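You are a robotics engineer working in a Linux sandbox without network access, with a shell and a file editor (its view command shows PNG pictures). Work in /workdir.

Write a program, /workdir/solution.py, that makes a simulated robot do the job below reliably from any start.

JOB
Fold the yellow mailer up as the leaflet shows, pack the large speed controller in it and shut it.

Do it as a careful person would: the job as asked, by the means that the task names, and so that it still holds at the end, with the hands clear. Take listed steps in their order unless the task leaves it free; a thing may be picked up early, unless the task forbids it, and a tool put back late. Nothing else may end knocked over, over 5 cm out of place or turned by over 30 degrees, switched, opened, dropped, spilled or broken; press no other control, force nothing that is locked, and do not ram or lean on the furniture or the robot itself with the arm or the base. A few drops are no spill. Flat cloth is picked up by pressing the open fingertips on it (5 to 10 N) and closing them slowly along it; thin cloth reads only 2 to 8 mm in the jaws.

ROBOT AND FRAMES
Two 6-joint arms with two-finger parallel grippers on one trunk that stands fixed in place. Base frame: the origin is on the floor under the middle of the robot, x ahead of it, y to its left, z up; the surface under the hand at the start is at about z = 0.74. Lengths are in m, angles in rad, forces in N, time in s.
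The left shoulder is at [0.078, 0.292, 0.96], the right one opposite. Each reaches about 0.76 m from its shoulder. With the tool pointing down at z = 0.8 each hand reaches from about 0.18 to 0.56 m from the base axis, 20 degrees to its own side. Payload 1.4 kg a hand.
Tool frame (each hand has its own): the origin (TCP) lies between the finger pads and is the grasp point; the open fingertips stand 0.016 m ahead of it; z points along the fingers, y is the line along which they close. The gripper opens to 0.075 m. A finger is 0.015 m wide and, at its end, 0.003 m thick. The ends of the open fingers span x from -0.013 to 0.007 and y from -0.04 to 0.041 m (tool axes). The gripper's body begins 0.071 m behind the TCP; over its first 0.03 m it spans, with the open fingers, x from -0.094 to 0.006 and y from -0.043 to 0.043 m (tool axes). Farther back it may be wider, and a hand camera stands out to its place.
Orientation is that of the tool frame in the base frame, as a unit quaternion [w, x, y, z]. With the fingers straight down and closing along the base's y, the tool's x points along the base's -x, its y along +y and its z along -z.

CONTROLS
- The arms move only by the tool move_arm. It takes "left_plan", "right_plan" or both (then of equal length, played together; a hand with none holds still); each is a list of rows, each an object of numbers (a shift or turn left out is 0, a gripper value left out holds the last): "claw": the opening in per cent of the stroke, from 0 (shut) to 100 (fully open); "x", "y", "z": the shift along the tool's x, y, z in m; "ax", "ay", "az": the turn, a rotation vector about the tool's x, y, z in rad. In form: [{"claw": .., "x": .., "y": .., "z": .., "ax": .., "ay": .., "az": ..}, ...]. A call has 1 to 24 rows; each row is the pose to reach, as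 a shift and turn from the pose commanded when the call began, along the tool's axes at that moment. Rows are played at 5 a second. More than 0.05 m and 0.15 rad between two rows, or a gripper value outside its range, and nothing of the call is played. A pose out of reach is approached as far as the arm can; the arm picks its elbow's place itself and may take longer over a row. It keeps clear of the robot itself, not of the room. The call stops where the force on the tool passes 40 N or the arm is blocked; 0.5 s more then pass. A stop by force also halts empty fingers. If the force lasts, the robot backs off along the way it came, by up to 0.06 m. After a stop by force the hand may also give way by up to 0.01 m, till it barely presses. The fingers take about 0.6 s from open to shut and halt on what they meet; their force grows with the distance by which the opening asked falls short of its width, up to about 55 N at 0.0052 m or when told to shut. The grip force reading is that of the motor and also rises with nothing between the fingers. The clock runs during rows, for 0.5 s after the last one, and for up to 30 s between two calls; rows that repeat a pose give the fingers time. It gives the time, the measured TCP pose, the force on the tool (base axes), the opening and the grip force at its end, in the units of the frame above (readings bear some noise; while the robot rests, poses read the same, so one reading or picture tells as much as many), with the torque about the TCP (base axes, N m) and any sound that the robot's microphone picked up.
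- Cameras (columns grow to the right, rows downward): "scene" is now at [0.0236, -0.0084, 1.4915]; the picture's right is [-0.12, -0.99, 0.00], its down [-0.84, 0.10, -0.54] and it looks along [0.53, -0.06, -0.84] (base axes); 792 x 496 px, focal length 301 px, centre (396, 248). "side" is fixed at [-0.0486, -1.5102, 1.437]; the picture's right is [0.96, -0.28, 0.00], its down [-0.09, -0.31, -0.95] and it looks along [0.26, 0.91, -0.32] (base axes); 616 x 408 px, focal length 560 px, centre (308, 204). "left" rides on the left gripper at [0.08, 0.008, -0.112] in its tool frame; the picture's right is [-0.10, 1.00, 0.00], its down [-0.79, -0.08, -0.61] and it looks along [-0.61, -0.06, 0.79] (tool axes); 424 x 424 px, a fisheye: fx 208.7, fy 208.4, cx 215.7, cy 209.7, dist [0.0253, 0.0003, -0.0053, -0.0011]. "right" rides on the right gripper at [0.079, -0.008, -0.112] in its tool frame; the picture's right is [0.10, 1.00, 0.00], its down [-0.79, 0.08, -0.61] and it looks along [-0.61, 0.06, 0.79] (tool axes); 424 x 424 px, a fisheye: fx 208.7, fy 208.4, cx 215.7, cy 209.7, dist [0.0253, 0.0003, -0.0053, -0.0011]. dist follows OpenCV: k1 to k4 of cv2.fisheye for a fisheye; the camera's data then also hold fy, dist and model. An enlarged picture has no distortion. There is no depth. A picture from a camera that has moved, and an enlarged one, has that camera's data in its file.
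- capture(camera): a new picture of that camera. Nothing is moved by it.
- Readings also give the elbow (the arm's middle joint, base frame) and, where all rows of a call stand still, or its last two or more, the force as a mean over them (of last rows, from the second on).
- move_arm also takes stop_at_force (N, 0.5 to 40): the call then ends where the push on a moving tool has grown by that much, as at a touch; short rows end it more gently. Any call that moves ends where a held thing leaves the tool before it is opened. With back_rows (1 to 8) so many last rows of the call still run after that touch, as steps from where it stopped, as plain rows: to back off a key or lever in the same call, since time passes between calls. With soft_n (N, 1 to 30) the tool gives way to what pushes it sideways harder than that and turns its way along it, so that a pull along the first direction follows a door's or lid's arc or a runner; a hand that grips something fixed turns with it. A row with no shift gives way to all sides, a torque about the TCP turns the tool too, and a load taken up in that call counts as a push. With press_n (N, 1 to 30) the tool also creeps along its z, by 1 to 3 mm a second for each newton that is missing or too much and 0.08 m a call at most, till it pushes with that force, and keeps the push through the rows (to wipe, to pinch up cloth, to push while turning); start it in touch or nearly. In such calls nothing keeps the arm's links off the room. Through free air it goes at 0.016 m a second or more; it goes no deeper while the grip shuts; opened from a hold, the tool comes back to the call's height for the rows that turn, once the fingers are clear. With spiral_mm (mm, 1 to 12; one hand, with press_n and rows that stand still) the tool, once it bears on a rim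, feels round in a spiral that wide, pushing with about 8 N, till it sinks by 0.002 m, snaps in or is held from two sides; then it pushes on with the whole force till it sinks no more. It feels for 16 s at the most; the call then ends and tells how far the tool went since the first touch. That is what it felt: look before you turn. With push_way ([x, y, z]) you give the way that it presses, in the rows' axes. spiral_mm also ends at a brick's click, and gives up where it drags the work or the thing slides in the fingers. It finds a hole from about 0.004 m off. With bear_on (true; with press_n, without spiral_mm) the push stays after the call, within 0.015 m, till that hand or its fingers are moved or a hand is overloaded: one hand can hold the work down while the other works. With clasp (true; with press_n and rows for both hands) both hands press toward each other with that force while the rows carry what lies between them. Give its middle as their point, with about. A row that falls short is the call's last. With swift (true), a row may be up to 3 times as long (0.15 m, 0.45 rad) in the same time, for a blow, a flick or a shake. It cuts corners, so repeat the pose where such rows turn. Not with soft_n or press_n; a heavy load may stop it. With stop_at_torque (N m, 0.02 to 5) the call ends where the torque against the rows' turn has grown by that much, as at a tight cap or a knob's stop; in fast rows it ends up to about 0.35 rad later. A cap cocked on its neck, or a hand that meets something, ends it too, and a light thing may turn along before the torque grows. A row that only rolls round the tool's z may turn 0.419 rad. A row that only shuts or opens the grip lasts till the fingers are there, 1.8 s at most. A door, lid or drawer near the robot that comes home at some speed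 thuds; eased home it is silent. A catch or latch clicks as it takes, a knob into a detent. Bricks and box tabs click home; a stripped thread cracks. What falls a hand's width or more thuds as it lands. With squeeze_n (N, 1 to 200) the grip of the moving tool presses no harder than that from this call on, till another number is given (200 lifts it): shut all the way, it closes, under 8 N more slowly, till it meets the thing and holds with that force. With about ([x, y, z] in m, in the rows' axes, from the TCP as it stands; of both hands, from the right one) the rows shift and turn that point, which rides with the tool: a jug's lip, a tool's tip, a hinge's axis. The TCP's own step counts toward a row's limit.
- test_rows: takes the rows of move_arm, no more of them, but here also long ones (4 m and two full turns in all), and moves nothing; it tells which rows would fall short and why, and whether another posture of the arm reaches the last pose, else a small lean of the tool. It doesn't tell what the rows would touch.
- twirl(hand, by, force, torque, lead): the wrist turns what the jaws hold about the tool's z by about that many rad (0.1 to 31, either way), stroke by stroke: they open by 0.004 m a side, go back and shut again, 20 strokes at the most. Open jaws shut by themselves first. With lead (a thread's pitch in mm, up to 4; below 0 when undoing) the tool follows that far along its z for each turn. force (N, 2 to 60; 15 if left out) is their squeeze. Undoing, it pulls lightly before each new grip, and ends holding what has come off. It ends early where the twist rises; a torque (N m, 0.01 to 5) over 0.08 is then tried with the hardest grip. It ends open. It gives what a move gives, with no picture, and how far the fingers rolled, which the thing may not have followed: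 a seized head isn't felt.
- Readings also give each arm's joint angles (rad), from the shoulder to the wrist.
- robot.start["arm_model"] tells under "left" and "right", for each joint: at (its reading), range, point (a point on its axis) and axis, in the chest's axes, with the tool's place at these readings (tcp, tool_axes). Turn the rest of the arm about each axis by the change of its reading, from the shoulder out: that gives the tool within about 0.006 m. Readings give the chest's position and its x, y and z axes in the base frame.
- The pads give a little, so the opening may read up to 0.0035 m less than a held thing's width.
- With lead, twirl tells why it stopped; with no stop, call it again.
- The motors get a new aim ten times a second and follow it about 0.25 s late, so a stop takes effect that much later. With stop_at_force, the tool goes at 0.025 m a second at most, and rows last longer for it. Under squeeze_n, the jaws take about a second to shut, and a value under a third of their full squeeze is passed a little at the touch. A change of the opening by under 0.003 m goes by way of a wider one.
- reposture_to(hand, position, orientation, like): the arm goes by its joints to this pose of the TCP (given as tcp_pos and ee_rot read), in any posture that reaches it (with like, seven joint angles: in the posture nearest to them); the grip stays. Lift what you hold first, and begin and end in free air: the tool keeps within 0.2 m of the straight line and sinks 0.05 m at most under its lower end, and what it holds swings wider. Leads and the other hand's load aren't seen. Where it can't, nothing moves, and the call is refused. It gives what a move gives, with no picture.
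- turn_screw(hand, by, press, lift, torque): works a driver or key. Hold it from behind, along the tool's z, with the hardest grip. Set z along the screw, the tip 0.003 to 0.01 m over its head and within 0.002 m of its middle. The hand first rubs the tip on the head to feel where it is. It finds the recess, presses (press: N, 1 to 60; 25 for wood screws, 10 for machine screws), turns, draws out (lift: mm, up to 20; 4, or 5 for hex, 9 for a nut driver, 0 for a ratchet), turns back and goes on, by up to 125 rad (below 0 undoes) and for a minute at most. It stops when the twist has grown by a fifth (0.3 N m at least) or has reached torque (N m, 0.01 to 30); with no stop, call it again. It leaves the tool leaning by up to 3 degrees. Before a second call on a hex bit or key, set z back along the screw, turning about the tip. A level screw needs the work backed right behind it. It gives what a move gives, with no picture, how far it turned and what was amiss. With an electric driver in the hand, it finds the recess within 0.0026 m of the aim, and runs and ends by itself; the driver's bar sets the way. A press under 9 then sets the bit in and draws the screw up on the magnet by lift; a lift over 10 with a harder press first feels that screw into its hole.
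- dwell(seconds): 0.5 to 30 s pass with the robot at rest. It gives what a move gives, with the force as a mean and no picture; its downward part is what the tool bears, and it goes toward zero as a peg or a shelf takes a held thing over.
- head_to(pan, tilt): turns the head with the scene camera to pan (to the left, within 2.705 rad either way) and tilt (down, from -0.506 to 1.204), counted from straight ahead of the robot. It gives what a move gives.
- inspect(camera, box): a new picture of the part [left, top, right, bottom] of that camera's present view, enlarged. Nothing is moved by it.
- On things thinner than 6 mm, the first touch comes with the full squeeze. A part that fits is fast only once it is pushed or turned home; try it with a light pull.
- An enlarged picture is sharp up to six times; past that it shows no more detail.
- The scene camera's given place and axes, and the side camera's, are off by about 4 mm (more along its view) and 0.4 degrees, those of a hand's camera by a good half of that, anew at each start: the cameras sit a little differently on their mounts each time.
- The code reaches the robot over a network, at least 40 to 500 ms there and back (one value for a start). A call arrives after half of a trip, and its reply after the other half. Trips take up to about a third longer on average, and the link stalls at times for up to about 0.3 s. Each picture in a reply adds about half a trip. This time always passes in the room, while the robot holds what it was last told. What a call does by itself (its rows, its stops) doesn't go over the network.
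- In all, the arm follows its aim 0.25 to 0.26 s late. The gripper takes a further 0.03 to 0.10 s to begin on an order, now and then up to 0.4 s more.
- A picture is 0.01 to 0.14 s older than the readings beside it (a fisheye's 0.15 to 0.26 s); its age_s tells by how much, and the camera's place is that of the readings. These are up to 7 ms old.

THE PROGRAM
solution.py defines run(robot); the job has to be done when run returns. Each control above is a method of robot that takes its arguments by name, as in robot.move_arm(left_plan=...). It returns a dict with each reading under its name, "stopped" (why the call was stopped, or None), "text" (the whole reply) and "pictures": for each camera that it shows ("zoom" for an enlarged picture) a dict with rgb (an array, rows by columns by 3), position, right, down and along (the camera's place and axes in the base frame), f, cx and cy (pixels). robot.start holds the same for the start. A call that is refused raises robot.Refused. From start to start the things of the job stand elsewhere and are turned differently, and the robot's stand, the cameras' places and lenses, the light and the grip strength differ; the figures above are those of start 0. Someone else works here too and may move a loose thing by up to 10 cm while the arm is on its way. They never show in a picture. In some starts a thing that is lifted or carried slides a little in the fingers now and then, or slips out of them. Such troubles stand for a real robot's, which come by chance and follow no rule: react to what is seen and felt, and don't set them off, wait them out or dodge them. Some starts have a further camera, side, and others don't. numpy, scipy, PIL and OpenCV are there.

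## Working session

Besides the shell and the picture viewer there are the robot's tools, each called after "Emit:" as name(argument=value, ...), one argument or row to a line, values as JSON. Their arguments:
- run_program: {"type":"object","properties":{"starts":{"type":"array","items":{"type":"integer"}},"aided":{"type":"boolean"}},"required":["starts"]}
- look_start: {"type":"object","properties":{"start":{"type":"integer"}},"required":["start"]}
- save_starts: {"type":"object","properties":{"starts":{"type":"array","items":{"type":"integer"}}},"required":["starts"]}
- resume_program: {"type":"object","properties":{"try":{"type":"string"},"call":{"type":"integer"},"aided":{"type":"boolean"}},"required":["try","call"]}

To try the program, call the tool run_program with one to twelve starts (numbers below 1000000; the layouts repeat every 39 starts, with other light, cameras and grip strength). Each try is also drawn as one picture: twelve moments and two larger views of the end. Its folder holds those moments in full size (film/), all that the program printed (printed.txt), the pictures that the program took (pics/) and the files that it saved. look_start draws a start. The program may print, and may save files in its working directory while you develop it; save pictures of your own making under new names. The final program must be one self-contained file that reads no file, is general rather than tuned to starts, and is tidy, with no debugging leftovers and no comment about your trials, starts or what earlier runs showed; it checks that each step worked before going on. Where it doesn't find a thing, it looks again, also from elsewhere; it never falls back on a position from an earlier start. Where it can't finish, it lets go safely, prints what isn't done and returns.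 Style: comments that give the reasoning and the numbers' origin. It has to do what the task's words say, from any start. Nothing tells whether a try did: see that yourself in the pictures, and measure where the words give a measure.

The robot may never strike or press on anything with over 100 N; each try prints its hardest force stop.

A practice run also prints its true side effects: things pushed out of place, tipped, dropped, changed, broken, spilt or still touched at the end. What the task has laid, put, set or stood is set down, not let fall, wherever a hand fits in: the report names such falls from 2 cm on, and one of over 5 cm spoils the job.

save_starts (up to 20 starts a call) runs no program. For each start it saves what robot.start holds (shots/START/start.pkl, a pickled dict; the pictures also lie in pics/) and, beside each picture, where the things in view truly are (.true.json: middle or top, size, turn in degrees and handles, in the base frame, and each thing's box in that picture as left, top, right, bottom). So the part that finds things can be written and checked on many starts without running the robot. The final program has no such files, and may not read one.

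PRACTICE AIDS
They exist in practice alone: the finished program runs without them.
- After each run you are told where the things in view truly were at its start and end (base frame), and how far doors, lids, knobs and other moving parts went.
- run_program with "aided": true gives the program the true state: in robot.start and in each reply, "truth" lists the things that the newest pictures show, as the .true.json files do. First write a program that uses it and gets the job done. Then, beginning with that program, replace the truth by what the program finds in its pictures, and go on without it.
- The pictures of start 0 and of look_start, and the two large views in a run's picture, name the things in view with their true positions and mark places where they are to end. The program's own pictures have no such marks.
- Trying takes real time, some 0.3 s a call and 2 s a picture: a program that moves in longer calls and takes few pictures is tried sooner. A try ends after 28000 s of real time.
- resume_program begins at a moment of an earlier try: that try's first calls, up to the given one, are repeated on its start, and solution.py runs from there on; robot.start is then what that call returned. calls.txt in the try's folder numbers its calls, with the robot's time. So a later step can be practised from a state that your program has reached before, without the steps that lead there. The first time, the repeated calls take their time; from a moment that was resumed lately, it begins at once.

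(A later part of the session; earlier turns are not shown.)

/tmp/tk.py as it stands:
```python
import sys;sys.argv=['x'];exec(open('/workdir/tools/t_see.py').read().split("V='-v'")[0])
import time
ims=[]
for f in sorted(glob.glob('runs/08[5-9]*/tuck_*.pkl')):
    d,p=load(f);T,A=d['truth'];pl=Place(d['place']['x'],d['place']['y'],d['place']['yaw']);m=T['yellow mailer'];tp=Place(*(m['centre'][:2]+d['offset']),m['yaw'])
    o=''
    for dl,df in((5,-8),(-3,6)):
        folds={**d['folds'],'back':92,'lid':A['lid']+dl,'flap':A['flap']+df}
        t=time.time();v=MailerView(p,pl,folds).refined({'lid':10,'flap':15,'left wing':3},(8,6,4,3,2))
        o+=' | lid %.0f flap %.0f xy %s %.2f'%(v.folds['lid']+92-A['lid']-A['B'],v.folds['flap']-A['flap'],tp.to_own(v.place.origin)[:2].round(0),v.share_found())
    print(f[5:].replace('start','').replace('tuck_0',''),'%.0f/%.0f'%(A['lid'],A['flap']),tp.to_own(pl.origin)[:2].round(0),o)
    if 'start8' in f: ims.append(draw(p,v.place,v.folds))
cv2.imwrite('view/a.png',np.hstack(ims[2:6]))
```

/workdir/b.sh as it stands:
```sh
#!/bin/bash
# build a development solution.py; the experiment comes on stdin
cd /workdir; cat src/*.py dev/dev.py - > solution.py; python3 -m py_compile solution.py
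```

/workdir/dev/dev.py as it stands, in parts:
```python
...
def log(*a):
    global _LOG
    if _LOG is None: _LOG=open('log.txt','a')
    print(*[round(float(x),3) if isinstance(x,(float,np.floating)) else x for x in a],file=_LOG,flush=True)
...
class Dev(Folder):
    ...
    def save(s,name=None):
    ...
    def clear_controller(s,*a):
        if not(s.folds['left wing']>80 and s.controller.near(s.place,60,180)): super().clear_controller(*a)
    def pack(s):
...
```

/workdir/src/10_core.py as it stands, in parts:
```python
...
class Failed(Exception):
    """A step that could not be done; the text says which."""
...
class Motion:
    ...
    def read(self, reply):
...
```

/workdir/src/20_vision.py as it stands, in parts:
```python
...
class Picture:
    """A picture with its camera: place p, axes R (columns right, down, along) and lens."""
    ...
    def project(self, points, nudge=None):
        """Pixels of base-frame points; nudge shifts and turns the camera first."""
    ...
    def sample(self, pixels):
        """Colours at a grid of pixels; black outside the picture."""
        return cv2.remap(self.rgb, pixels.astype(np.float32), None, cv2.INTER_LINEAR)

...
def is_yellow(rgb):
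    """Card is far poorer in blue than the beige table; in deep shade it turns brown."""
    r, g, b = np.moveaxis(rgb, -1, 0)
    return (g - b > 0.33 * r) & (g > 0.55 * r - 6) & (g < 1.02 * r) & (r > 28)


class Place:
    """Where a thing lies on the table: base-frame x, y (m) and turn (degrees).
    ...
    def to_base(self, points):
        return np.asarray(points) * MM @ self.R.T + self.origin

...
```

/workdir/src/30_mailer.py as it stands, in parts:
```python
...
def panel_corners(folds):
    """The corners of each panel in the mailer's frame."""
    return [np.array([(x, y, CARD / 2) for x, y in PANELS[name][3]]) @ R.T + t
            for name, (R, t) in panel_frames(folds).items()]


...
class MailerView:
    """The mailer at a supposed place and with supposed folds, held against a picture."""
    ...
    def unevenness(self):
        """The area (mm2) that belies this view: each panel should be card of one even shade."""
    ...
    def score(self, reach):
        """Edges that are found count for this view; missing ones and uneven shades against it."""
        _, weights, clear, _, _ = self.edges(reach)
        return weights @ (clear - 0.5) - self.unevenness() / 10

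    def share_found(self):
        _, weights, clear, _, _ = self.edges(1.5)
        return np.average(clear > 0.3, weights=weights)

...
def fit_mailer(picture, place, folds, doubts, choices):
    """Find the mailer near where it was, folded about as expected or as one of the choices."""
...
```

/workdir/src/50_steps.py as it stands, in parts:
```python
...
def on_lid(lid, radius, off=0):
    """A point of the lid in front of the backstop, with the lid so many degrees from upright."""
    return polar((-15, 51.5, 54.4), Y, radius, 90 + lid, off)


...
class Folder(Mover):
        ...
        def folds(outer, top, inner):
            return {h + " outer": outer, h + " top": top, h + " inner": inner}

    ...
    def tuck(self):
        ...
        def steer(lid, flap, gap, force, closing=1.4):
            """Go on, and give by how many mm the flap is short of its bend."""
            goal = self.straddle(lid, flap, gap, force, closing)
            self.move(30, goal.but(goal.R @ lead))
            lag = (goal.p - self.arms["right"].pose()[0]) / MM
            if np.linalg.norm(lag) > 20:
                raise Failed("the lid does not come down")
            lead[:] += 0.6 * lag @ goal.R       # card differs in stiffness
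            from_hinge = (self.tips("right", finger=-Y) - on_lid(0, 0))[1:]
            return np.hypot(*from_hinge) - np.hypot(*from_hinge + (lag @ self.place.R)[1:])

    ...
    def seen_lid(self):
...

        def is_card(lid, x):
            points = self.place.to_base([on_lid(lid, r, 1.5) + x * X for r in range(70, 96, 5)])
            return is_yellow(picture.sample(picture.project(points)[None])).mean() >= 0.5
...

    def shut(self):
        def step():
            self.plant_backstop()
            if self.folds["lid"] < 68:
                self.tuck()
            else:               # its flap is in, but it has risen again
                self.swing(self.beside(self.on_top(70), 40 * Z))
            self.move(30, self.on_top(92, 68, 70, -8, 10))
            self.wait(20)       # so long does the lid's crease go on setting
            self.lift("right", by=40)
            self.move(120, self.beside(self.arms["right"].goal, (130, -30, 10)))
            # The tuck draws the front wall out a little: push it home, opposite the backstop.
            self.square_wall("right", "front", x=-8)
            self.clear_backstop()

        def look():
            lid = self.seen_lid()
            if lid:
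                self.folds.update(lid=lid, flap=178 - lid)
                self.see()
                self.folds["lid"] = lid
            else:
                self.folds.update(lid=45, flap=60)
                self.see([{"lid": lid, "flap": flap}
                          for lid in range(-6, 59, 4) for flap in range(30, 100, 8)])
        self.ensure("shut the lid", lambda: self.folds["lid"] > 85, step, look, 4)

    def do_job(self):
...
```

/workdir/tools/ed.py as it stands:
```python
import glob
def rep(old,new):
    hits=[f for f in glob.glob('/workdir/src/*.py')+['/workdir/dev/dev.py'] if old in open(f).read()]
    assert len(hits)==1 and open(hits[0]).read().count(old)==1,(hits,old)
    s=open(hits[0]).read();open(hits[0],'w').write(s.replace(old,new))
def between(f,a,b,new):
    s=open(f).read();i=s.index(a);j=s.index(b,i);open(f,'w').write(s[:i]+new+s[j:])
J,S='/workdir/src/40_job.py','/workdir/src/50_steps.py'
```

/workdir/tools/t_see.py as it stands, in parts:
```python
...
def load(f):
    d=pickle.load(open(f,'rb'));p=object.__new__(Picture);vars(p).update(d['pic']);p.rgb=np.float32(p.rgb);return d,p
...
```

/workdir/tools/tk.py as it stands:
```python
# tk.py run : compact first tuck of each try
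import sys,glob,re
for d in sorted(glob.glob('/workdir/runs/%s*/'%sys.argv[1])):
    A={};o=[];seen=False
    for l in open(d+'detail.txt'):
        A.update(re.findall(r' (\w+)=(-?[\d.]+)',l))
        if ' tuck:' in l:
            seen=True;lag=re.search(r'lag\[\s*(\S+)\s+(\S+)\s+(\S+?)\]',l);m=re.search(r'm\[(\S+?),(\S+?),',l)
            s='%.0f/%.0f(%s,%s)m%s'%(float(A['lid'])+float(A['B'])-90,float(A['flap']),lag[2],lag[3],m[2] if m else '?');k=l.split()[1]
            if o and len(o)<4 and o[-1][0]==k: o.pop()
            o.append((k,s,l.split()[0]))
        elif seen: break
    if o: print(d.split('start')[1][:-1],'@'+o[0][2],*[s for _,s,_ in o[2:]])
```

View /workdir/view/a.png

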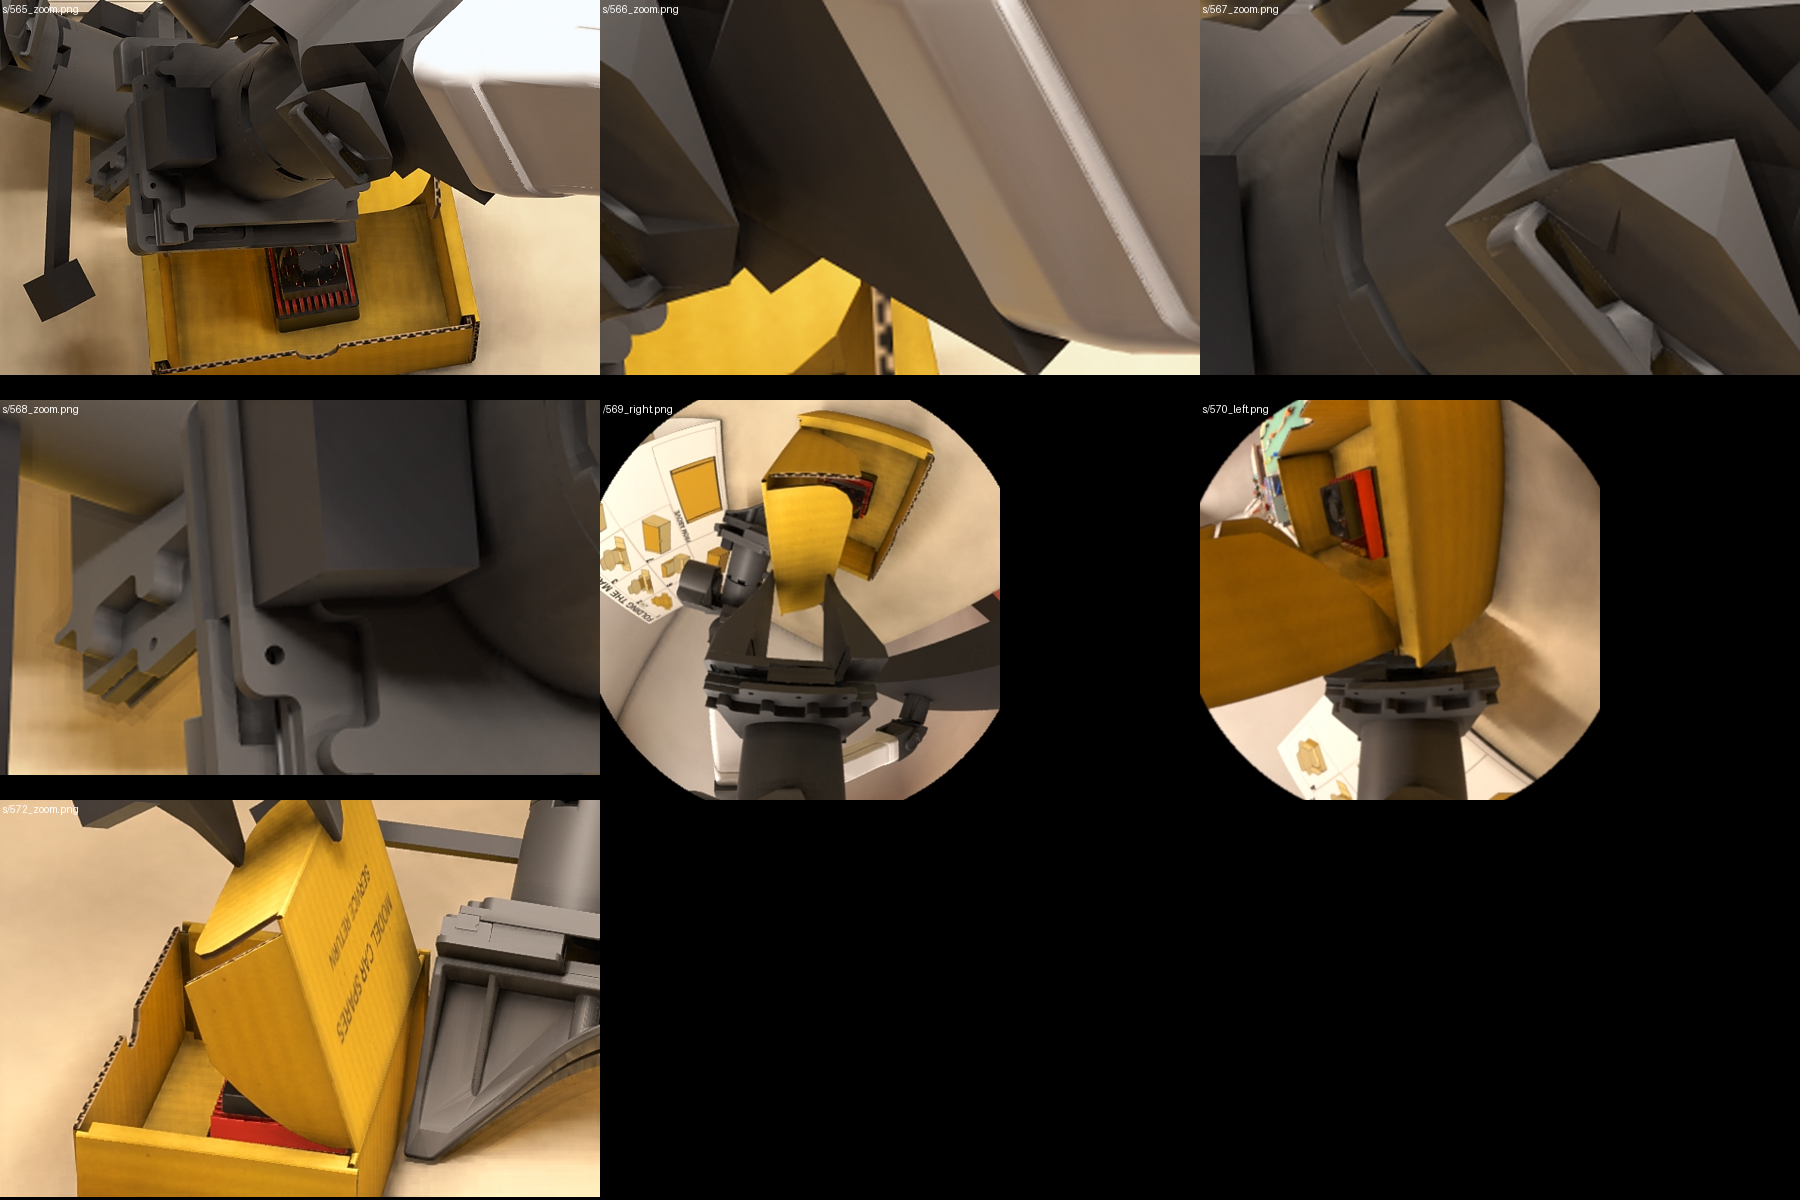

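```bash
cd /workdir && python3 tools/tk.py 106; python3 tools/tk.py 101; python3 tools/tk.py 11[012]; python3 - <<'E'
from PIL import Image
a=Image.open('/workdir/runs/115_start232/pics/572_zoom.png').resize((1232,816),Image.LANCZOS).crop((200,0,1232,816))
b=Image.open('/workdir/runs/115_start232/pics/571_side.png');print(b.size)
b=b.crop((200,90,420,300)).resize((855,816),Image.LANCZOS)
W=Image.new('RGB',(1890,816));W.paste(a,(0,0));W.paste(b,(1035,0));W.save('/workdir/view/a.png')
E
```

```text
71 @440 -4/48(-1,1)m-4 -2/57(1,1)m-4
72 @461 -3/48(1,1)m-2 -1/57(0,0)m-2
73 @447 -1/57(0,1)m-16
78 @475 -2/43(-1,1)m-4 -1/52(2,6)m-4
79 @490 -3/56(1,2)m0
81 @491 -2/54(0,3)m-1
83 @515 -0/56(0,1)m-5
85 @503 -4/45(0,1)m-3 -2/52(0,1)m-3
86 @503 -2/41(0,0)m-8 -2/61(0,5)m-8
87 @477 0/44(0,0)m-1 1/58(0,3)m-1
94 @431 -4/47(0,2)m-5 -2/51(-1,-1)m-5
61 @452 -1/56(0,1)m-1
69 @521 -1/52(1,4)m-7
74 @478 -4/47(0,1)m2 -2/59(0,-2)m2
76 @604 -3/49(0,-1)m-8 -1/55(1,2)m-8
77 @536 -4/47(0,1)m-3 -3/53(-2,0)m-3
86 @592 -4/48(-1,0)m-9 -3/52(0,0)m-9
95 @554 -3/46(-1,3)m-1 -1/56(0,1)m-1
(616, 408)
```

View /workdir/view/a.png

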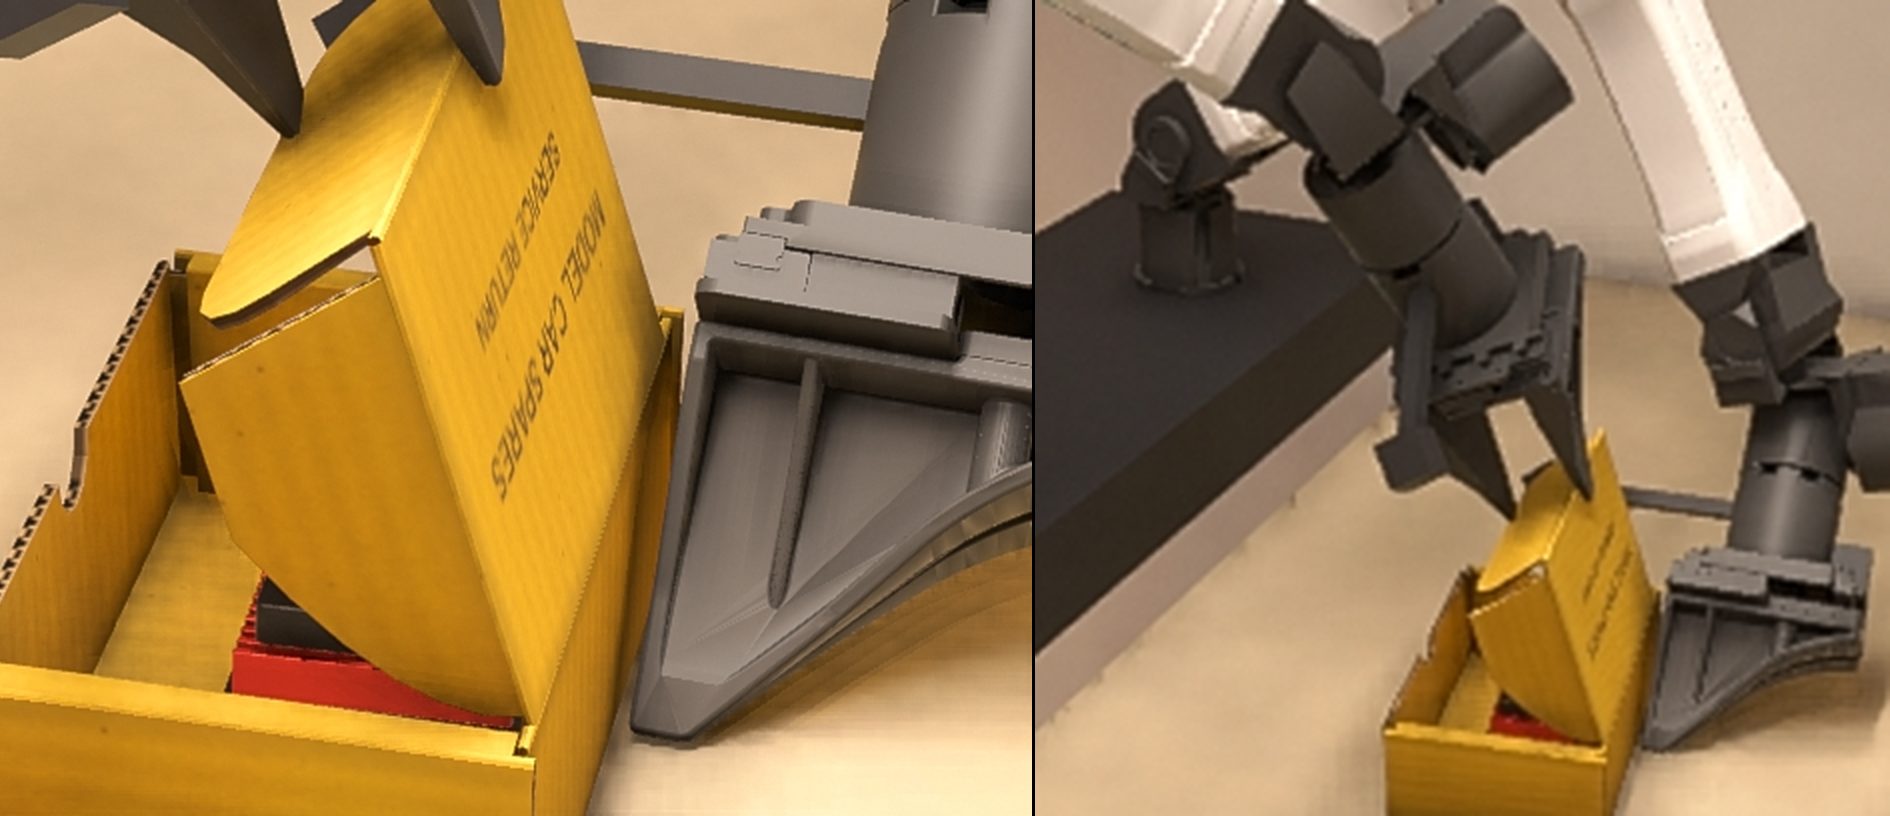

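```bash
cd /workdir && sed -i "s/if ' tuck:' in l:/if ' tuck:' in l or ' steer:' in l:/" tools/tk.py && sed -i 's/)m%s/)%.0s/' tools/tk.py && for r in 106 101 100; do python3 tools/tk.py $r; done
```

```text
71 @440 -4/48(-1,1) -2/57(1,1) 6/80(-1,-3) 10/89(0,0) 17/104(5,3) 32/108(4,4) 43/116(5,5) 52/119(5,8) 75/120(6,9) 77/98(-1,-3)
72 @461 -3/48(1,1) -1/57(0,0) 5/79(-1,-4) 11/86(-1,-1) 17/99(5,3) 34/105(5,3) 46/109(4,3) 55/113(2,1) 73/116(5,4) 76/102(-2,-3)
73 @447 -1/57(0,1) 6/78(0,-2) 10/83(1,5) 23/98(1,3) 36/103(1,5) 48/109(1,3) 57/116(0,0) 75/122(3,3) 75/98(1,-1)
78 @475 -2/43(-1,1) -1/52(2,6) 6/76(-1,2) 10/86(0,5) 24/96(-2,1) 36/102(0,4) 49/110(1,-1) 56/116(1,-1) 74/118(3,3) 75/102(-2,-3)
79 @490 -3/56(1,2) 6/80(0,-3) 10/89(0,1) 18/102(6,3) 32/103(8,9) 46/110(4,9) 59/117(2,2) 73/117(5,8) 77/102(0,-4)
81 @491 -2/54(0,3) 5/80(-1,0) 9/88(3,5) 18/99(8,6) 38/103(3,4) 48/106(3,5) 58/113(-1,2) 58/114(-2,-2) 74/116(1,4) 76/102(0,-3)
83 @515 -0/56(0,1) 6/79(0,-3) 11/86(-1,0) 20/99(3,2) 32/102(7,9) 50/107(2,3) 59/114(-1,-2) 74/118(3,2) 77/102(-1,-4)
85 @503 -4/45(0,1) -2/52(0,1) 5/80(-1,-1) 10/90(-1,1) 19/104(2,1) 30/106(7,9) 44/115(5,9) 57/118(4,4) 74/118(5,9) 76/98(0,-3)
86 @503 -2/41(0,0) -2/61(0,5) 4/82(-3,1) 8/98(-3,-3) 13/106(3,0) 20/109(15,12) 42/112(10,13) 56/114(7,8) 73/118(9,15) 73/103(-2,-2)
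87 @477 0/44(0,0) 1/58(0,3) 5/80(0,-2) 10/86(2,3) 22/93(3,3) 37/99(3,4) 53/106(-2,-4) 57/111(-2,-5) 74/114(2,-3) 75/97(0,-1)
94 @431 -4/47(0,2) -2/51(-1,-1) 3/82(-1,-1) 9/92(-2,-1) 17/102(2,1) 24/108(10,9) 42/115(7,11) 56/118(6,7) 74/120(6,12) 74/99(0,-2)
61 @452 -1/56(0,1) 6/79(-1,-3) 10/85(2,4) 21/100(5,4) 34/105(4,6) 43/114(6,8) 55/119(5,5) 73/119(6,9) 76/102(0,-2)
69 @521 -1/52(1,4) 6/76(0,0) 11/86(0,3) 21/100(2,2) 33/105(6,7) 43/114(8,10) 56/119(6,5) 74/119(8,10) 75/99(-1,-2)
74 @478 -4/47(0,1) -2/59(0,-2) 8/78(-1,-4) 12/82(0,2) 22/98(2,3) 35/101(2,7) 52/102(-3,0) 60/113(-6,-7) 55/115(-4,-4) 72/120(1,-2) 75/100(-1,-3)
76 @604 -3/49(0,-1) -1/55(1,2) 6/80(0,-3) 11/87(-1,1) 22/97(1,2) 36/105(3,4) 46/109(2,3) 56/116(1,1) 73/121(6,4) 76/101(0,-4)
77 @536 -4/47(0,1) -3/53(-2,0) 6/78(-1,-2) 10/87(0,2) 19/101(3,4) 33/107(3,5) 42/117(6,8) 54/121(6,6) 74/119(6,9) 74/99(0,0)
86 @592 -4/48(-1,0) -3/52(0,0) 5/80(1,-3) 10/86(1,1) 17/97(6,5) 32/106(7,6) 44/113(8,7) 55/120(8,4) 74/119(9,8) 73/100(1,0)
95 @554 -3/46(-1,3) -1/56(0,1) 6/79(-2,-3) 10/88(0,2) 20/103(4,1) 24/111(12,7) 44/117(10,7) 54/118(9,7) 73/112(7,13) 75/100(2,-3)
62 @545 -4/47(0,-1) -2/47(1,0) 4/81(0,-2) 10/90(0,1) 17/104(7,3) 29/107(11,10) 44/114(9,11) 56/117(6,7) 74/120(8,13) 76/101(0,-4)
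64 @490 -4/46(1,1) -2/54(-1,1) 6/77(-3,-2) 10/87(-2,2) 17/101(5,6) 31/108(2,3) 41/118(6,7) 50/121(6,10) 73/115(4,12) 76/102(-2,-3)
65 @502 -2/52(2,4) 4/79(1,-1) 9/86(2,4) 19/98(5,5) 34/109(6,4) 44/115(7,7) 54/119(8,7) 74/119(9,12) 76/100(-1,-3)
67 @455 -3/56(1,3) 6/79(-1,-1) 10/86(0,4) 24/100(-1,1) 34/104(3,7) 49/111(-2,2) 56/120(-2,-2) 72/125(4,3) 77/102(0,-7)
68 @511 -1/56(-1,1) 6/80(-1,-4) 10/86(0,2) 20/100(4,4) 37/106(2,2) 46/111(3,2) 54/118(3,1) 73/118(4,4) 78/101(-4,-4)
91 @542 -2/55(1,1) 6/80(0,-3) 10/86(1,2) 17/100(7,5) 34/103(6,7) 46/109(4,6) 56/117(2,2) 74/120(4,4) 74/99(0,-1)
97 @481 -2/45(-1,1) -1/53(1,3) 6/78(-1,-2) 10/86(1,3) 19/105(5,2) 24/112(12,8) 40/116(12,13) 55/116(9,10) 74/116(9,15) 75/97(1,-1)
99 @510 -4/43(-1,1) -2/53(1,4) 6/76(0,0) 10/81(2,7) 24/98(0,3) 38/105(1,2) 50/108(-3,-2) 54/120(0,-3) 74/121(5,-2) 75/98(-1,0)
```

```bash
cd /workdir && sed -n 1,60p src/20_vision.py | grep -n -A22 "^class Picture" | head -40; cat tools/t_see.py | head -30; nproc; python3 - <<'E'
import glob,pickle,re,os
out=[]
for d in sorted(glob.glob('/workdir/runs/*/')):
    if not os.path.exists(d+'log.txt'): continue
    L=open(d+'log.txt').read()
    m=re.search(r'(\d+) >> shut the lid',L)
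    if not m: continue
    for f in sorted(glob.glob(d+'see_*.pkl')):
        if int(f[-8:-4])>int(m[1]):
            k=pickle.load(open(f,'rb'));A=k['truth'][1]
            out.append((f,A.get('lid'),A.get('flap')))
pickle.dump(out,open('/workdir/exp/lidsees.pkl','wb'))
print(len(out),[(f[14:-4],a,b) for f,a,b in out if a is not None and a<84],sum(a is None for _,a,_ in out))
E
```

```text
5:class Picture:
6-    """A picture with its camera: place p, axes R (columns right, down, along) and lens."""
7-
8-    def __init__(self, data):
9-        self.rgb = np.asarray(data["rgb"], np.float32)
10-        self.p = np.array(data["position"], float)
11-        self.R = rot(rotvec(np.column_stack([data["right"], data["down"], data["along"]])))
12-        self.focal = np.array([data["f"], data.get("fy", data["f"])])
13-        self.centre = np.array([data["cx"], data["cy"]]) - 0.5     # pixel centres are whole
14-        self.dist = data["dist"] if data.get("model") == "fisheye" else None
15-        self.size = np.array(self.rgb.shape[1::-1])
16-
17-    def project(self, points, nudge=None):
18-        """Pixels of base-frame points; nudge shifts and turns the camera first."""
19-        p, R = (self.p, self.R) if nudge is None else (self.p + nudge[:3], rot(nudge[3:]) @ self.R)
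20-        local = (np.asarray(points) - p) @ R
21-        across, depth = local[..., :2], local[..., 2:]
22-        if self.dist is None:
23-            return self.centre + self.focal * across / np.maximum(depth, 1e-3)
24-        radius = np.linalg.norm(across, axis=-1, keepdims=True) + 1e-12
25-        angle = np.arctan2(radius, depth)
26-        bent = angle * np.polyval([*self.dist[::-1], 1], np.minimum(angle, 1.4) ** 2)
27-        return self.centre + self.focal * across * bent / radius
# t_see.py [-v] files... : rerun Bench.see on saved pictures; -v draws overlays to view/a.png
import sys,glob,pickle
from multiprocessing import Pool
exec(''.join(open(f).read() for f in sorted(glob.glob('/workdir/src/*.py'))))
LONG={'F':'front','B':'back','lid':'lid','flap':'flap',**{h[0]+b:h+' '+a for h in HANDS for a,b in{'outer':'O','top':'T','inner':'I','front ear':'fe','back ear':'be','wing':'w'}.items()}}
def load(f):
    d=pickle.load(open(f,'rb'));p=object.__new__(Picture);vars(p).update(d['pic']);p.rgb=np.float32(p.rgb);return d,p
def draw(p,place,folds):
    v=MailerView(p,place,folds);im=np.ascontiguousarray((255*(p.rgb[...,::-1]/255)**.7).astype('u1'));seen,w,clear,px,out=v.edges(1.5)
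    for q,c in zip(v.pixels[seen],clear): cv2.circle(im,tuple(int(x) for x in np.round(q)),2,(0,160,0) if c>.3 else (0,0,255),-1)
    return im
def one(f):
    d,p=load(f);j=object.__new__(Bench);j.place=Place(d['place']['x'],d['place']['y'],d['place']['yaw']);j.folds=d['folds'];j.close_up=lambda *a:p;o='';j.park=lambda **k:(_ for _ in()).throw(Failed())
    try: j.see(*d['choices'])
    except Failed: o='FAILED '
    T,A=d['truth'];m=T.get('yellow mailer');v=MailerView(p,j.place,j.folds)
    if m:
        tp=Place(*(m['centre'][:2]+d['offset']),m['yaw']);e=tp.to_own(j.place.origin)[:2];y=wrap(j.place.yaw-tp.yaw)
        if np.abs(e).max()>1.5 or abs(y)>1 or abs(m['tilt']-j.folds['floor'])>2.5: o+='%s %.1f t%.0f/%d '%(e.round(1),y,j.folds['floor'],m['tilt'])
    o+=' '.join('%s:%.0f/%.0f'%(k,j.folds[LONG[k]],x) for k,x in A.items() if abs(j.folds[LONG[k]]-x)>3.5)
    if V: o+=' '+' '.join('%s=%.0f'%(k,j.folds[n]) for k,n in LONG.items() if abs(j.folds[n])>3 and k not in A)
    if o or v.share_found()<.7: o='%s %.2f %s'%(f[f.index('runs/')+5:].replace('start','').replace('see_0','')[:-4],v.share_found(),o)
    return o,draw(p,j.place,j.folds) if V else 0
V='-v' in sys.argv
if __name__=='__main__':
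    R=Pool().map(one,[a for a in sys.argv[1:] if a!='-v'])
    for o,_ in R:
        if o: print(o)
    print(len(R),'pictures')
    if V: cv2.imwrite('/workdir/view/a.png',np.hstack([cv2.resize(i,None,fx=520/i.shape[0],fy=520/i.shape[0],interpolation=cv2.INTER_AREA)[:520] for _,i in R]))
2
86 [] 81
```

```bash
cd /workdir && grep -H "seen_lid" runs/*/log.txt | grep -v "seen_lid \(8[6-9]\|90\)" | cut -c6-100; cat > tools/t_lid.py <<'E'
# offline: would the scene camera overrule a "shut" verdict?
import sys,glob,pickle,json
from multiprocessing import Pool
exec(''.join(open(f).read() for f in sorted(glob.glob('/workdir/src/*.py'))))
OPEN=[{"lid": lid, "flap": flap} for lid in range(-6, 59, 4) for flap in range(30, 100, 8)]
def load(f):
    d=pickle.load(open(f,'rb'));p=object.__new__(Picture);vars(p).update(d['pic']);p.rgb=np.float32(p.rgb);return d,p
FS=[f for f,_,_ in pickle.load(open('/workdir/exp/lidsees.pkl','rb'))]
def one(f):
    if f.endswith('png'):
        d,_=load(FS[-1]);k=json.load(open(f[:-3]+'json'));k['rgb']=cv2.imread(f)[...,::-1];p=Picture(k);d['place']=dict(x=.392,y=.048,yaw=-81)
    else: d,p=load(f)
    P=Place(d['place']['x'],d['place']['y'],d['place']['yaw']);F={**d['folds'],'lid':89,'flap':89,'floor':0}
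    doubts = {name: 8 if abs(angle) > 2 else 1 for name, angle in F.items()};doubts['floor']=.1
    a=fit_mailer(p,P,F,doubts,[]);b=fit_mailer(p,P,F,doubts,[OPEN])
    rival=max(MailerView(p,a.place,{**a.folds,**c}).score(2.5) for c in OPEN)
    return '%s %s shut: %.2f un%.0f sc%.0f rival%.0f | %.0f/%.0f %.2f'%(f[14:-4].replace('start','').replace('see_0',''),'O' if d['choices'] else 'S',a.share_found(),a.unevenness(),a.score(2.5),rival,b.folds['lid'],b.folds['flap'],b.share_found())
if __name__=='__main__':
    fs=['/workdir/runs/114_start232/pics/570_zoom.png']+FS
    R=Pool().map(one,fs);open('/workdir/exp/t_lid.txt','w').write('\n'.join(R)+'\n')
E
time python3 tools/t_lid.py; head -1 exp/t_lid.txt; grep ' O ' exp/t_lid.txt; grep ' S ' exp/t_lid.txt | awk '{split($6,a,"sc");split($7,b,"rival");print a[2]-b[2],$0}' | sort -n | head -12
```

```text
092_start23/log.txt:552 seen_lid None {}
092_start23/log.txt:591 seen_lid None {}
092_start23/log.txt:632 seen_lid None {}
092_start23/log.txt:669 seen_lid None {}
094_start23/log.txt:552 seen_lid None {}
094_start23/log.txt:597 seen_lid None {'flap': 27.5, 'lid': 53.1, 'F': 91.4, 'B': 91.4}
094_start23/log.txt:635 seen_lid None {}
094_start23/log.txt:677 seen_lid None {}
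095_start23/log.txt:538 seen_lid None {}
097_start42/log.txt:513 seen_lid None {}
097_start42/log.txt:551 seen_lid None {}
097_start42/log.txt:589 seen_lid None {}
097_start42/log.txt:624 seen_lid None {}
097_start44/log.txt:481 seen_lid None {}
097_start44/log.txt:508 seen_lid None {}
097_start44/log.txt:541 seen_lid None {}
097_start44/log.txt:571 seen_lid None {}
097_start46/log.txt:546 seen_lid None {}
097_start46/log.txt:574 seen_lid None {}
097_start46/log.txt:601 seen_lid None {}
097_start46/log.txt:632 seen_lid None {}
097_start48/log.txt:522 seen_lid None {}
097_start48/log.txt:557 seen_lid None {}
097_start48/log.txt:589 seen_lid None {}
097_start48/log.txt:626 seen_lid None {}
097_start55/log.txt:468 seen_lid None {}
097_start55/log.txt:505 seen_lid None {}
097_start55/log.txt:542 seen_lid None {}
097_start55/log.txt:576 seen_lid None {}
097_start8/log.txt:513 seen_lid None {}
114_232/pics/570_zoom S shut: 0.67 un10377 sc-943 rival-612 | 30/56 0.71
076_12/432 O shut: 0.61 un6568 sc-582 rival-194 | 42/38 0.78
076_12/459 O shut: 0.64 un6300 sc-529 rival-186 | 43/62 0.66
076_12/483 O shut: 0.64 un6014 sc-497 rival-178 | 42/78 0.67
076_12/510 O shut: 0.64 un5958 sc-484 rival-154 | 42/70 0.68
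081_12/453 O shut: 0.59 un1419 sc-60 rival-49 | 89/89 0.59
083_16/450 O shut: 0.62 un3099 sc-186 rival-129 | 50/94 0.70
083_16/482 O shut: 0.64 un2466 sc-123 rival-136 | 54/30 0.72
092_23/555 O shut: 0.58 un7152 sc-608 rival-637 | 94/89 0.58
092_23/594 O shut: 0.56 un6651 sc-562 rival-567 | 94/89 0.56
092_23/635 O shut: 0.59 un6970 sc-606 rival-595 | 54/30 0.77
092_23/672 O shut: 0.60 un7059 sc-616 rival-612 | 54/30 0.79
094_23/555 O shut: 0.61 un5823 sc-460 rival-482 | 94/89 0.61
094_23/602 O shut: 0.26 un24015 sc-2437 rival-2310 | 30/70 0.30
094_23/638 O shut: 0.61 un6875 sc-622 rival-381 | 53/25 0.88
094_23/680 O shut: 0.61 un6543 sc-590 rival-322 | 54/25 0.86
095_23/541 O shut: 0.63 un17078 sc-1623 rival-1312 | 37/51 0.68
097_42/516 O shut: 0.54 un8319 sc-742 rival-706 | 54/30 0.70
097_42/554 O shut: 0.58 un7334 sc-645 rival-637 | 54/30 0.76
097_42/592 O shut: 0.53 un8091 sc-710 rival-695 | 58/94 0.64
097_42/627 O shut: 0.64 un15698 sc-1442 rival-999 | 34/86 0.75
097_44/484 O shut: 0.57 un7084 sc-643 rival-586 | 54/30 0.67
097_44/511 O shut: 0.58 un6152 sc-535 rival-534 | 53/86 0.69
097_44/544 O shut: 0.55 un6652 sc-582 rival-560 | 93/89 0.55
097_44/574 O shut: 0.63 un8079 sc-713 rival-708 | 55/30 0.76
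097_46/549 O shut: 0.53 un5519 sc-460 rival-396 | 52/38 0.67
097_46/577 O shut: 0.58 un3823 sc-300 rival-271 | 55/30 0.76
097_46/604 O shut: 0.56 un5055 sc-432 rival-403 | 55/30 0.76
097_46/635 O shut: 0.55 un5372 sc-463 rival-430 | 51/62 0.74
097_48/525 O shut: 0.53 un2427 sc-159 rival-134 | 54/29 0.67
097_48/560 O shut: 0.54 un2168 sc-126 rival-114 | 54/29 0.69
097_48/592 O shut: 0.58 un2279 sc-148 rival-136 | 54/30 0.67
097_48/629 O shut: 0.55 un2148 sc-149 rival-108 | 54/30 0.74
097_55/471 O shut: 0.59 un1712 sc-123 rival-52 | 50/70 0.67
097_55/508 O shut: 0.52 un1877 sc-106 rival-107 | 54/30 0.64
097_55/545 O shut: 0.55 un2009 sc-109 rival-122 | 54/30 0.64
097_55/579 O shut: 0.54 un1583 sc-68 rival-55 | 54/30 0.63
097_8/519 O shut: 0.56 un15624 sc-1512 rival-843 | 2/75 0.73
-542 087_8/529 S shut: 0.52 un11089 sc-1060 rival-518 | 53/30 0.51
-485 087_23/511 S shut: 0.57 un12139 sc-1150 rival-665 | 6/46 0.71
-421 095_23/563 S shut: 0.69 un11058 sc-1007 rival-586 | 21/59 0.72
-331 114_232/pics/570_zoom S shut: 0.67 un10377 sc-943 rival-612 | 30/56 0.71
-19 092_17/503 S shut: 0.59 un3539 sc-251 rival-232 | 54/30 0.76
-2 097_70/485 S shut: 0.71 un2878 sc-204 rival-202 | 90/89 0.71
1 101_74/501 S shut: 0.78 un2010 sc-106 rival-107 | 88/89 0.78
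6 106_87/501 S shut: 0.68 un3076 sc-202 rival-208 | 54/30 0.77
18 098_84/596 S shut: 0.68 un2377 sc-121 rival-139 | 88/89 0.68
18 098_93/501 S shut: 0.64 un2881 sc-191 rival-209 | 89/89 0.64
19 106_71/463 S shut: 0.60 un2118 sc-98 rival-117 | 91/89 0.60
24 106_73/468 S shut: 0.66 un3286 sc-236 rival-260 | 92/89 0.66
real	5m58.700s
user	10m59.736s
sys	0m0.653s
```

```bash
cd /workdir && cat > tools/t_hand.py <<'E'
import sys,glob,pickle,json,re
exec(''.join(open(f).read() for f in sorted(glob.glob('/workdir/src/*.py'))))
def load(f):
    d=pickle.load(open(f,'rb'));p=object.__new__(Picture);vars(p).update(d['pic']);p.rgb=np.float32(p.rgb);return d,p
ALL=[]
for lf in sorted(glob.glob('/workdir/runs/*/log.txt')):
    for m in re.finditer(r'(\d+) seen_lid (\w+)',open(lf).read()):
        c=[f for f in sorted(glob.glob(lf[:-7]+'hand_*.pkl')) if int(m[1])-4<=int(f[-8:-4])<=int(m[1])]
        if c: ALL.append((c[-1],m[2]))
E
python3 - <<'E'
exec(open('/workdir/tools/t_hand.py').read())
print(len(ALL))
pick=[a for a in ALL if any(k in a[0] for k in ('097_start8/','095_start23','097_start42/hand_062','097_start55/hand_046','106_start87','106_start73'))]
ims=[]
for f,v in pick:
    d,p=load(f);P=Place(d['box']['x'],d['box']['y'],d['box']['yaw']);im=cv2.resize(p.rgb[...,::-1].astype('u1'),None,fx=2.5,fy=2.5,interpolation=cv2.INTER_CUBIC)
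    for pts,c in (([on_lid(l,r,1.5)-55*X for l in range(0,56,5) for r in range(70,96,5)],(0,0,255)),([(-70,y,z) for y in range(-30,51,10) for z in range(70,111,10)],(255,0,0))):
        for q in p.project(P.to_base(pts)): cv2.circle(im,tuple(int(x) for x in (q+.5)*2.5),2,c,-1)
    im=np.ascontiguousarray(im[330:730,310:760]);cv2.putText(im,f[14:-4]+' '+v,(3,18),0,.55,(255,255,255),1);ims.append(im)
while len(ims)%4: ims.append(ims[0]*0)
cv2.imwrite('/workdir/view/a.png',np.vstack([np.hstack(ims[i:i+4]) for i in range(0,len(ims),4)]))
E
```

```text
76
```

View /workdir/view/a.png

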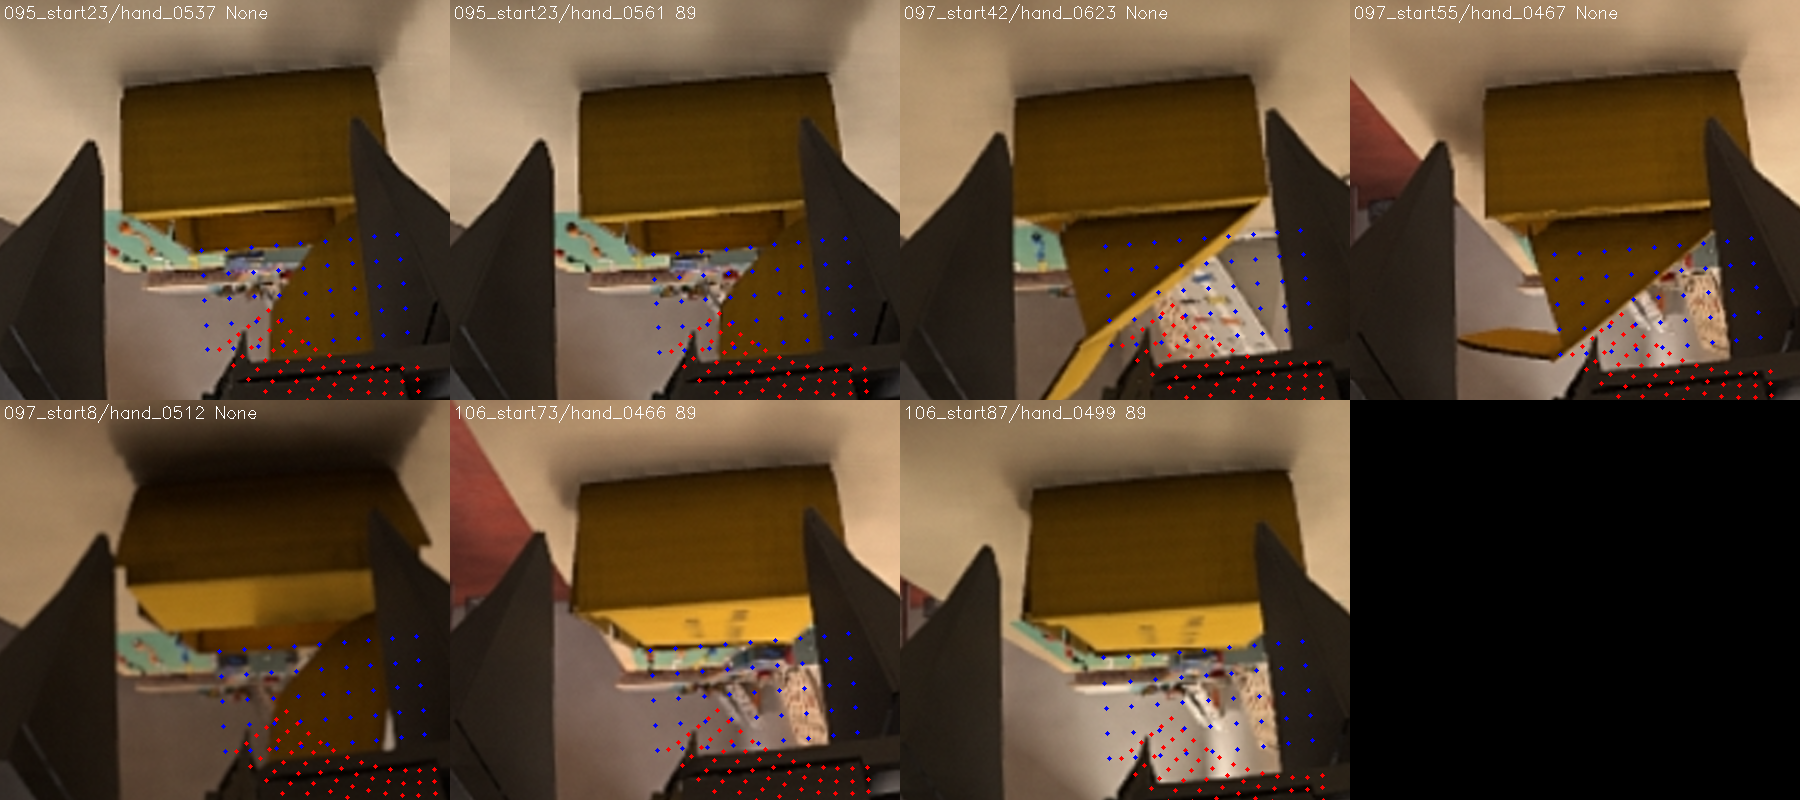

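```bash
cd /workdir && python3 - <<'E'
exec(open('/workdir/tools/t_hand.py').read())
G=[(-70,y,z) for y,z in product(range(-20,36,5),range(85,101,5))]
S={}
for f,v in ALL:
    d,p=load(f);P=Place(d['box']['x'],d['box']['y'],d['box']['yaw'])
    share=lambda pts: is_yellow(p.sample(p.project(P.to_base(pts))[None])).mean()
    second=next((lid for lid in range(90,60,-1) if share([on_lid(lid,r,1.5)+87*X for r in range(70,96,5)])<.5),None)
    S.setdefault(v=='None',[]).append((round(float(share(G)),2),second,f[14:-4].replace('start','').replace('hand_0','')))
for k in S: print('open' if k else 'shut',[(a,b) if (a>.3 if k else a<.03) else (a,b,c) for a,b,c in sorted(S[k],key=lambda t:t[0])])
for lid in range(-10,75,5):
    w=panel_corners({'back':90,'lid':lid,'left wing':94})[list(PANELS).index('left wing')][:,1:].astype('f4')
    print(lid,'%.2f'%np.mean([cv2.pointPolygonTest(w,(float(y),float(z)),False)>0 and y<31 for _,y,z in G]),end='; ')
E
```

```text
shut [(0.0, 89), (0.0, 89), (0.0, 89), (0.0, 90), (0.0, 89), (0.0, 89), (0.0, 89), (0.0, 89), (0.0, 89), (0.0, 90), (0.0, 89), (0.0, 89), (0.0, 89), (0.0, 90), (0.0, 89), (0.0, 89), (0.0, 89), (0.0, 89), (0.0, 90), (0.0, 89), (0.0, 90), (0.0, 90), (0.0, 90), (0.0, 89), (0.0, 89), (0.0, 89), (0.0, 89), (0.0, 89), (0.0, 90), (0.0, 90), (0.0, 89), (0.0, 89), (0.0, 89), (0.0, 90), (0.0, 88), (0.0, 89), (0.0, 89), (0.0, 88), (0.0, 89), (0.0, 89), (0.0, 90), (0.02, 89), (0.02, 90), (0.02, 90), (0.04, 89, '101_76/625'), (0.65, 89, '095_23/561')]
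open [(0.25, None, '092_23/668'), (0.25, None, '097_42/623'), (0.27, None, '097_42/550'), (0.27, None, '097_55/504'), (0.29, None, '092_23/631'), (0.29, None, '097_42/588'), (0.29, None, '097_46/631'), (0.29, None, '097_48/521'), (0.29, None, '097_48/556'), (0.29, None, '097_48/625'), (0.31, None), (0.31, None), (0.33, None), (0.33, None), (0.33, None), (0.33, None), (0.33, None), (0.33, None), (0.33, None), (0.33, None), (0.35, None), (0.35, None), (0.38, None), (0.42, None), (0.42, None), (0.42, None), (0.44, None), (0.58, None), (0.62, 89), (0.73, 89)]
-10 0.19; -5 0.25; 0 0.33; 5 0.44; 10 0.50; 15 0.60; 20 0.69; 25 0.79; 30 0.81; 35 0.77; 40 0.71; 45 0.62; 50 0.46; 55 0.33; 60 0.15; 65 0.04; 70 0.00; 
```

```bash
cd /workdir && python3 - <<'E'
import sys;sys.path.insert(0,'tools')
from ed import *
between(S,'''        def is_card(lid, x):''','''    def shut(self):''','''        def card_share(points):
            pixels = picture.project(self.place.to_base(points))
            return is_yellow(picture.sample(pixels[None])).mean()

        def far_edge(lid):
            return [on_lid(lid, radius, 1.5) + 87 * X for radius in range(70, 96, 5)]
        # The hand hides an open lid, but its near wing fills a quarter or more of this patch
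        # between the fingers.  Else the lid's far edge is where the card ends.
        if card_share(list(product([-70], range(-20, 36, 5), range(85, 101, 5)))) > 0.15:
            return None
        return next((lid for lid in range(90, 60, -1) if card_share(far_edge(lid)) < 0.5), None)

''')
rep('''            if np.linalg.norm(lag) > 20:
''','''            if np.linalg.norm(lag) > 35:        # a stiff crease alone makes some 20 mm
''')
E
cat > exp/e116.py <<'E'
TRUST=False
def experiment(j):
    m=re.search(r'start(\d+)',os.getcwd());n=int(m[1]) if m else int(abs(j.robot.start['left_tcp_pos'][0])*1e4)
    mode=0 if n==232 else 1+n%3;log('MODE',mode,os.getcwd());st={'n':0}
    tuck,straddle=Dev.tuck,Dev.straddle
    def t(s): st['n']+=1;tuck(s)
    def sd(s,lid,flap,*a,**k):
        if st['n']==1:
            if mode==1 and lid>40 or mode==2 and lid>70: raise Failed('forced')
            if mode==3 and lid>40: flap-=24;a=(a[0]+8,1.5)+a[2:]
        return straddle(s,lid,flap,*a,**k)
    Dev.tuck,Dev.straddle=t,sd
    j.do_job()
E
./b.sh < exp/e116.py
```

```text
(no output)
```

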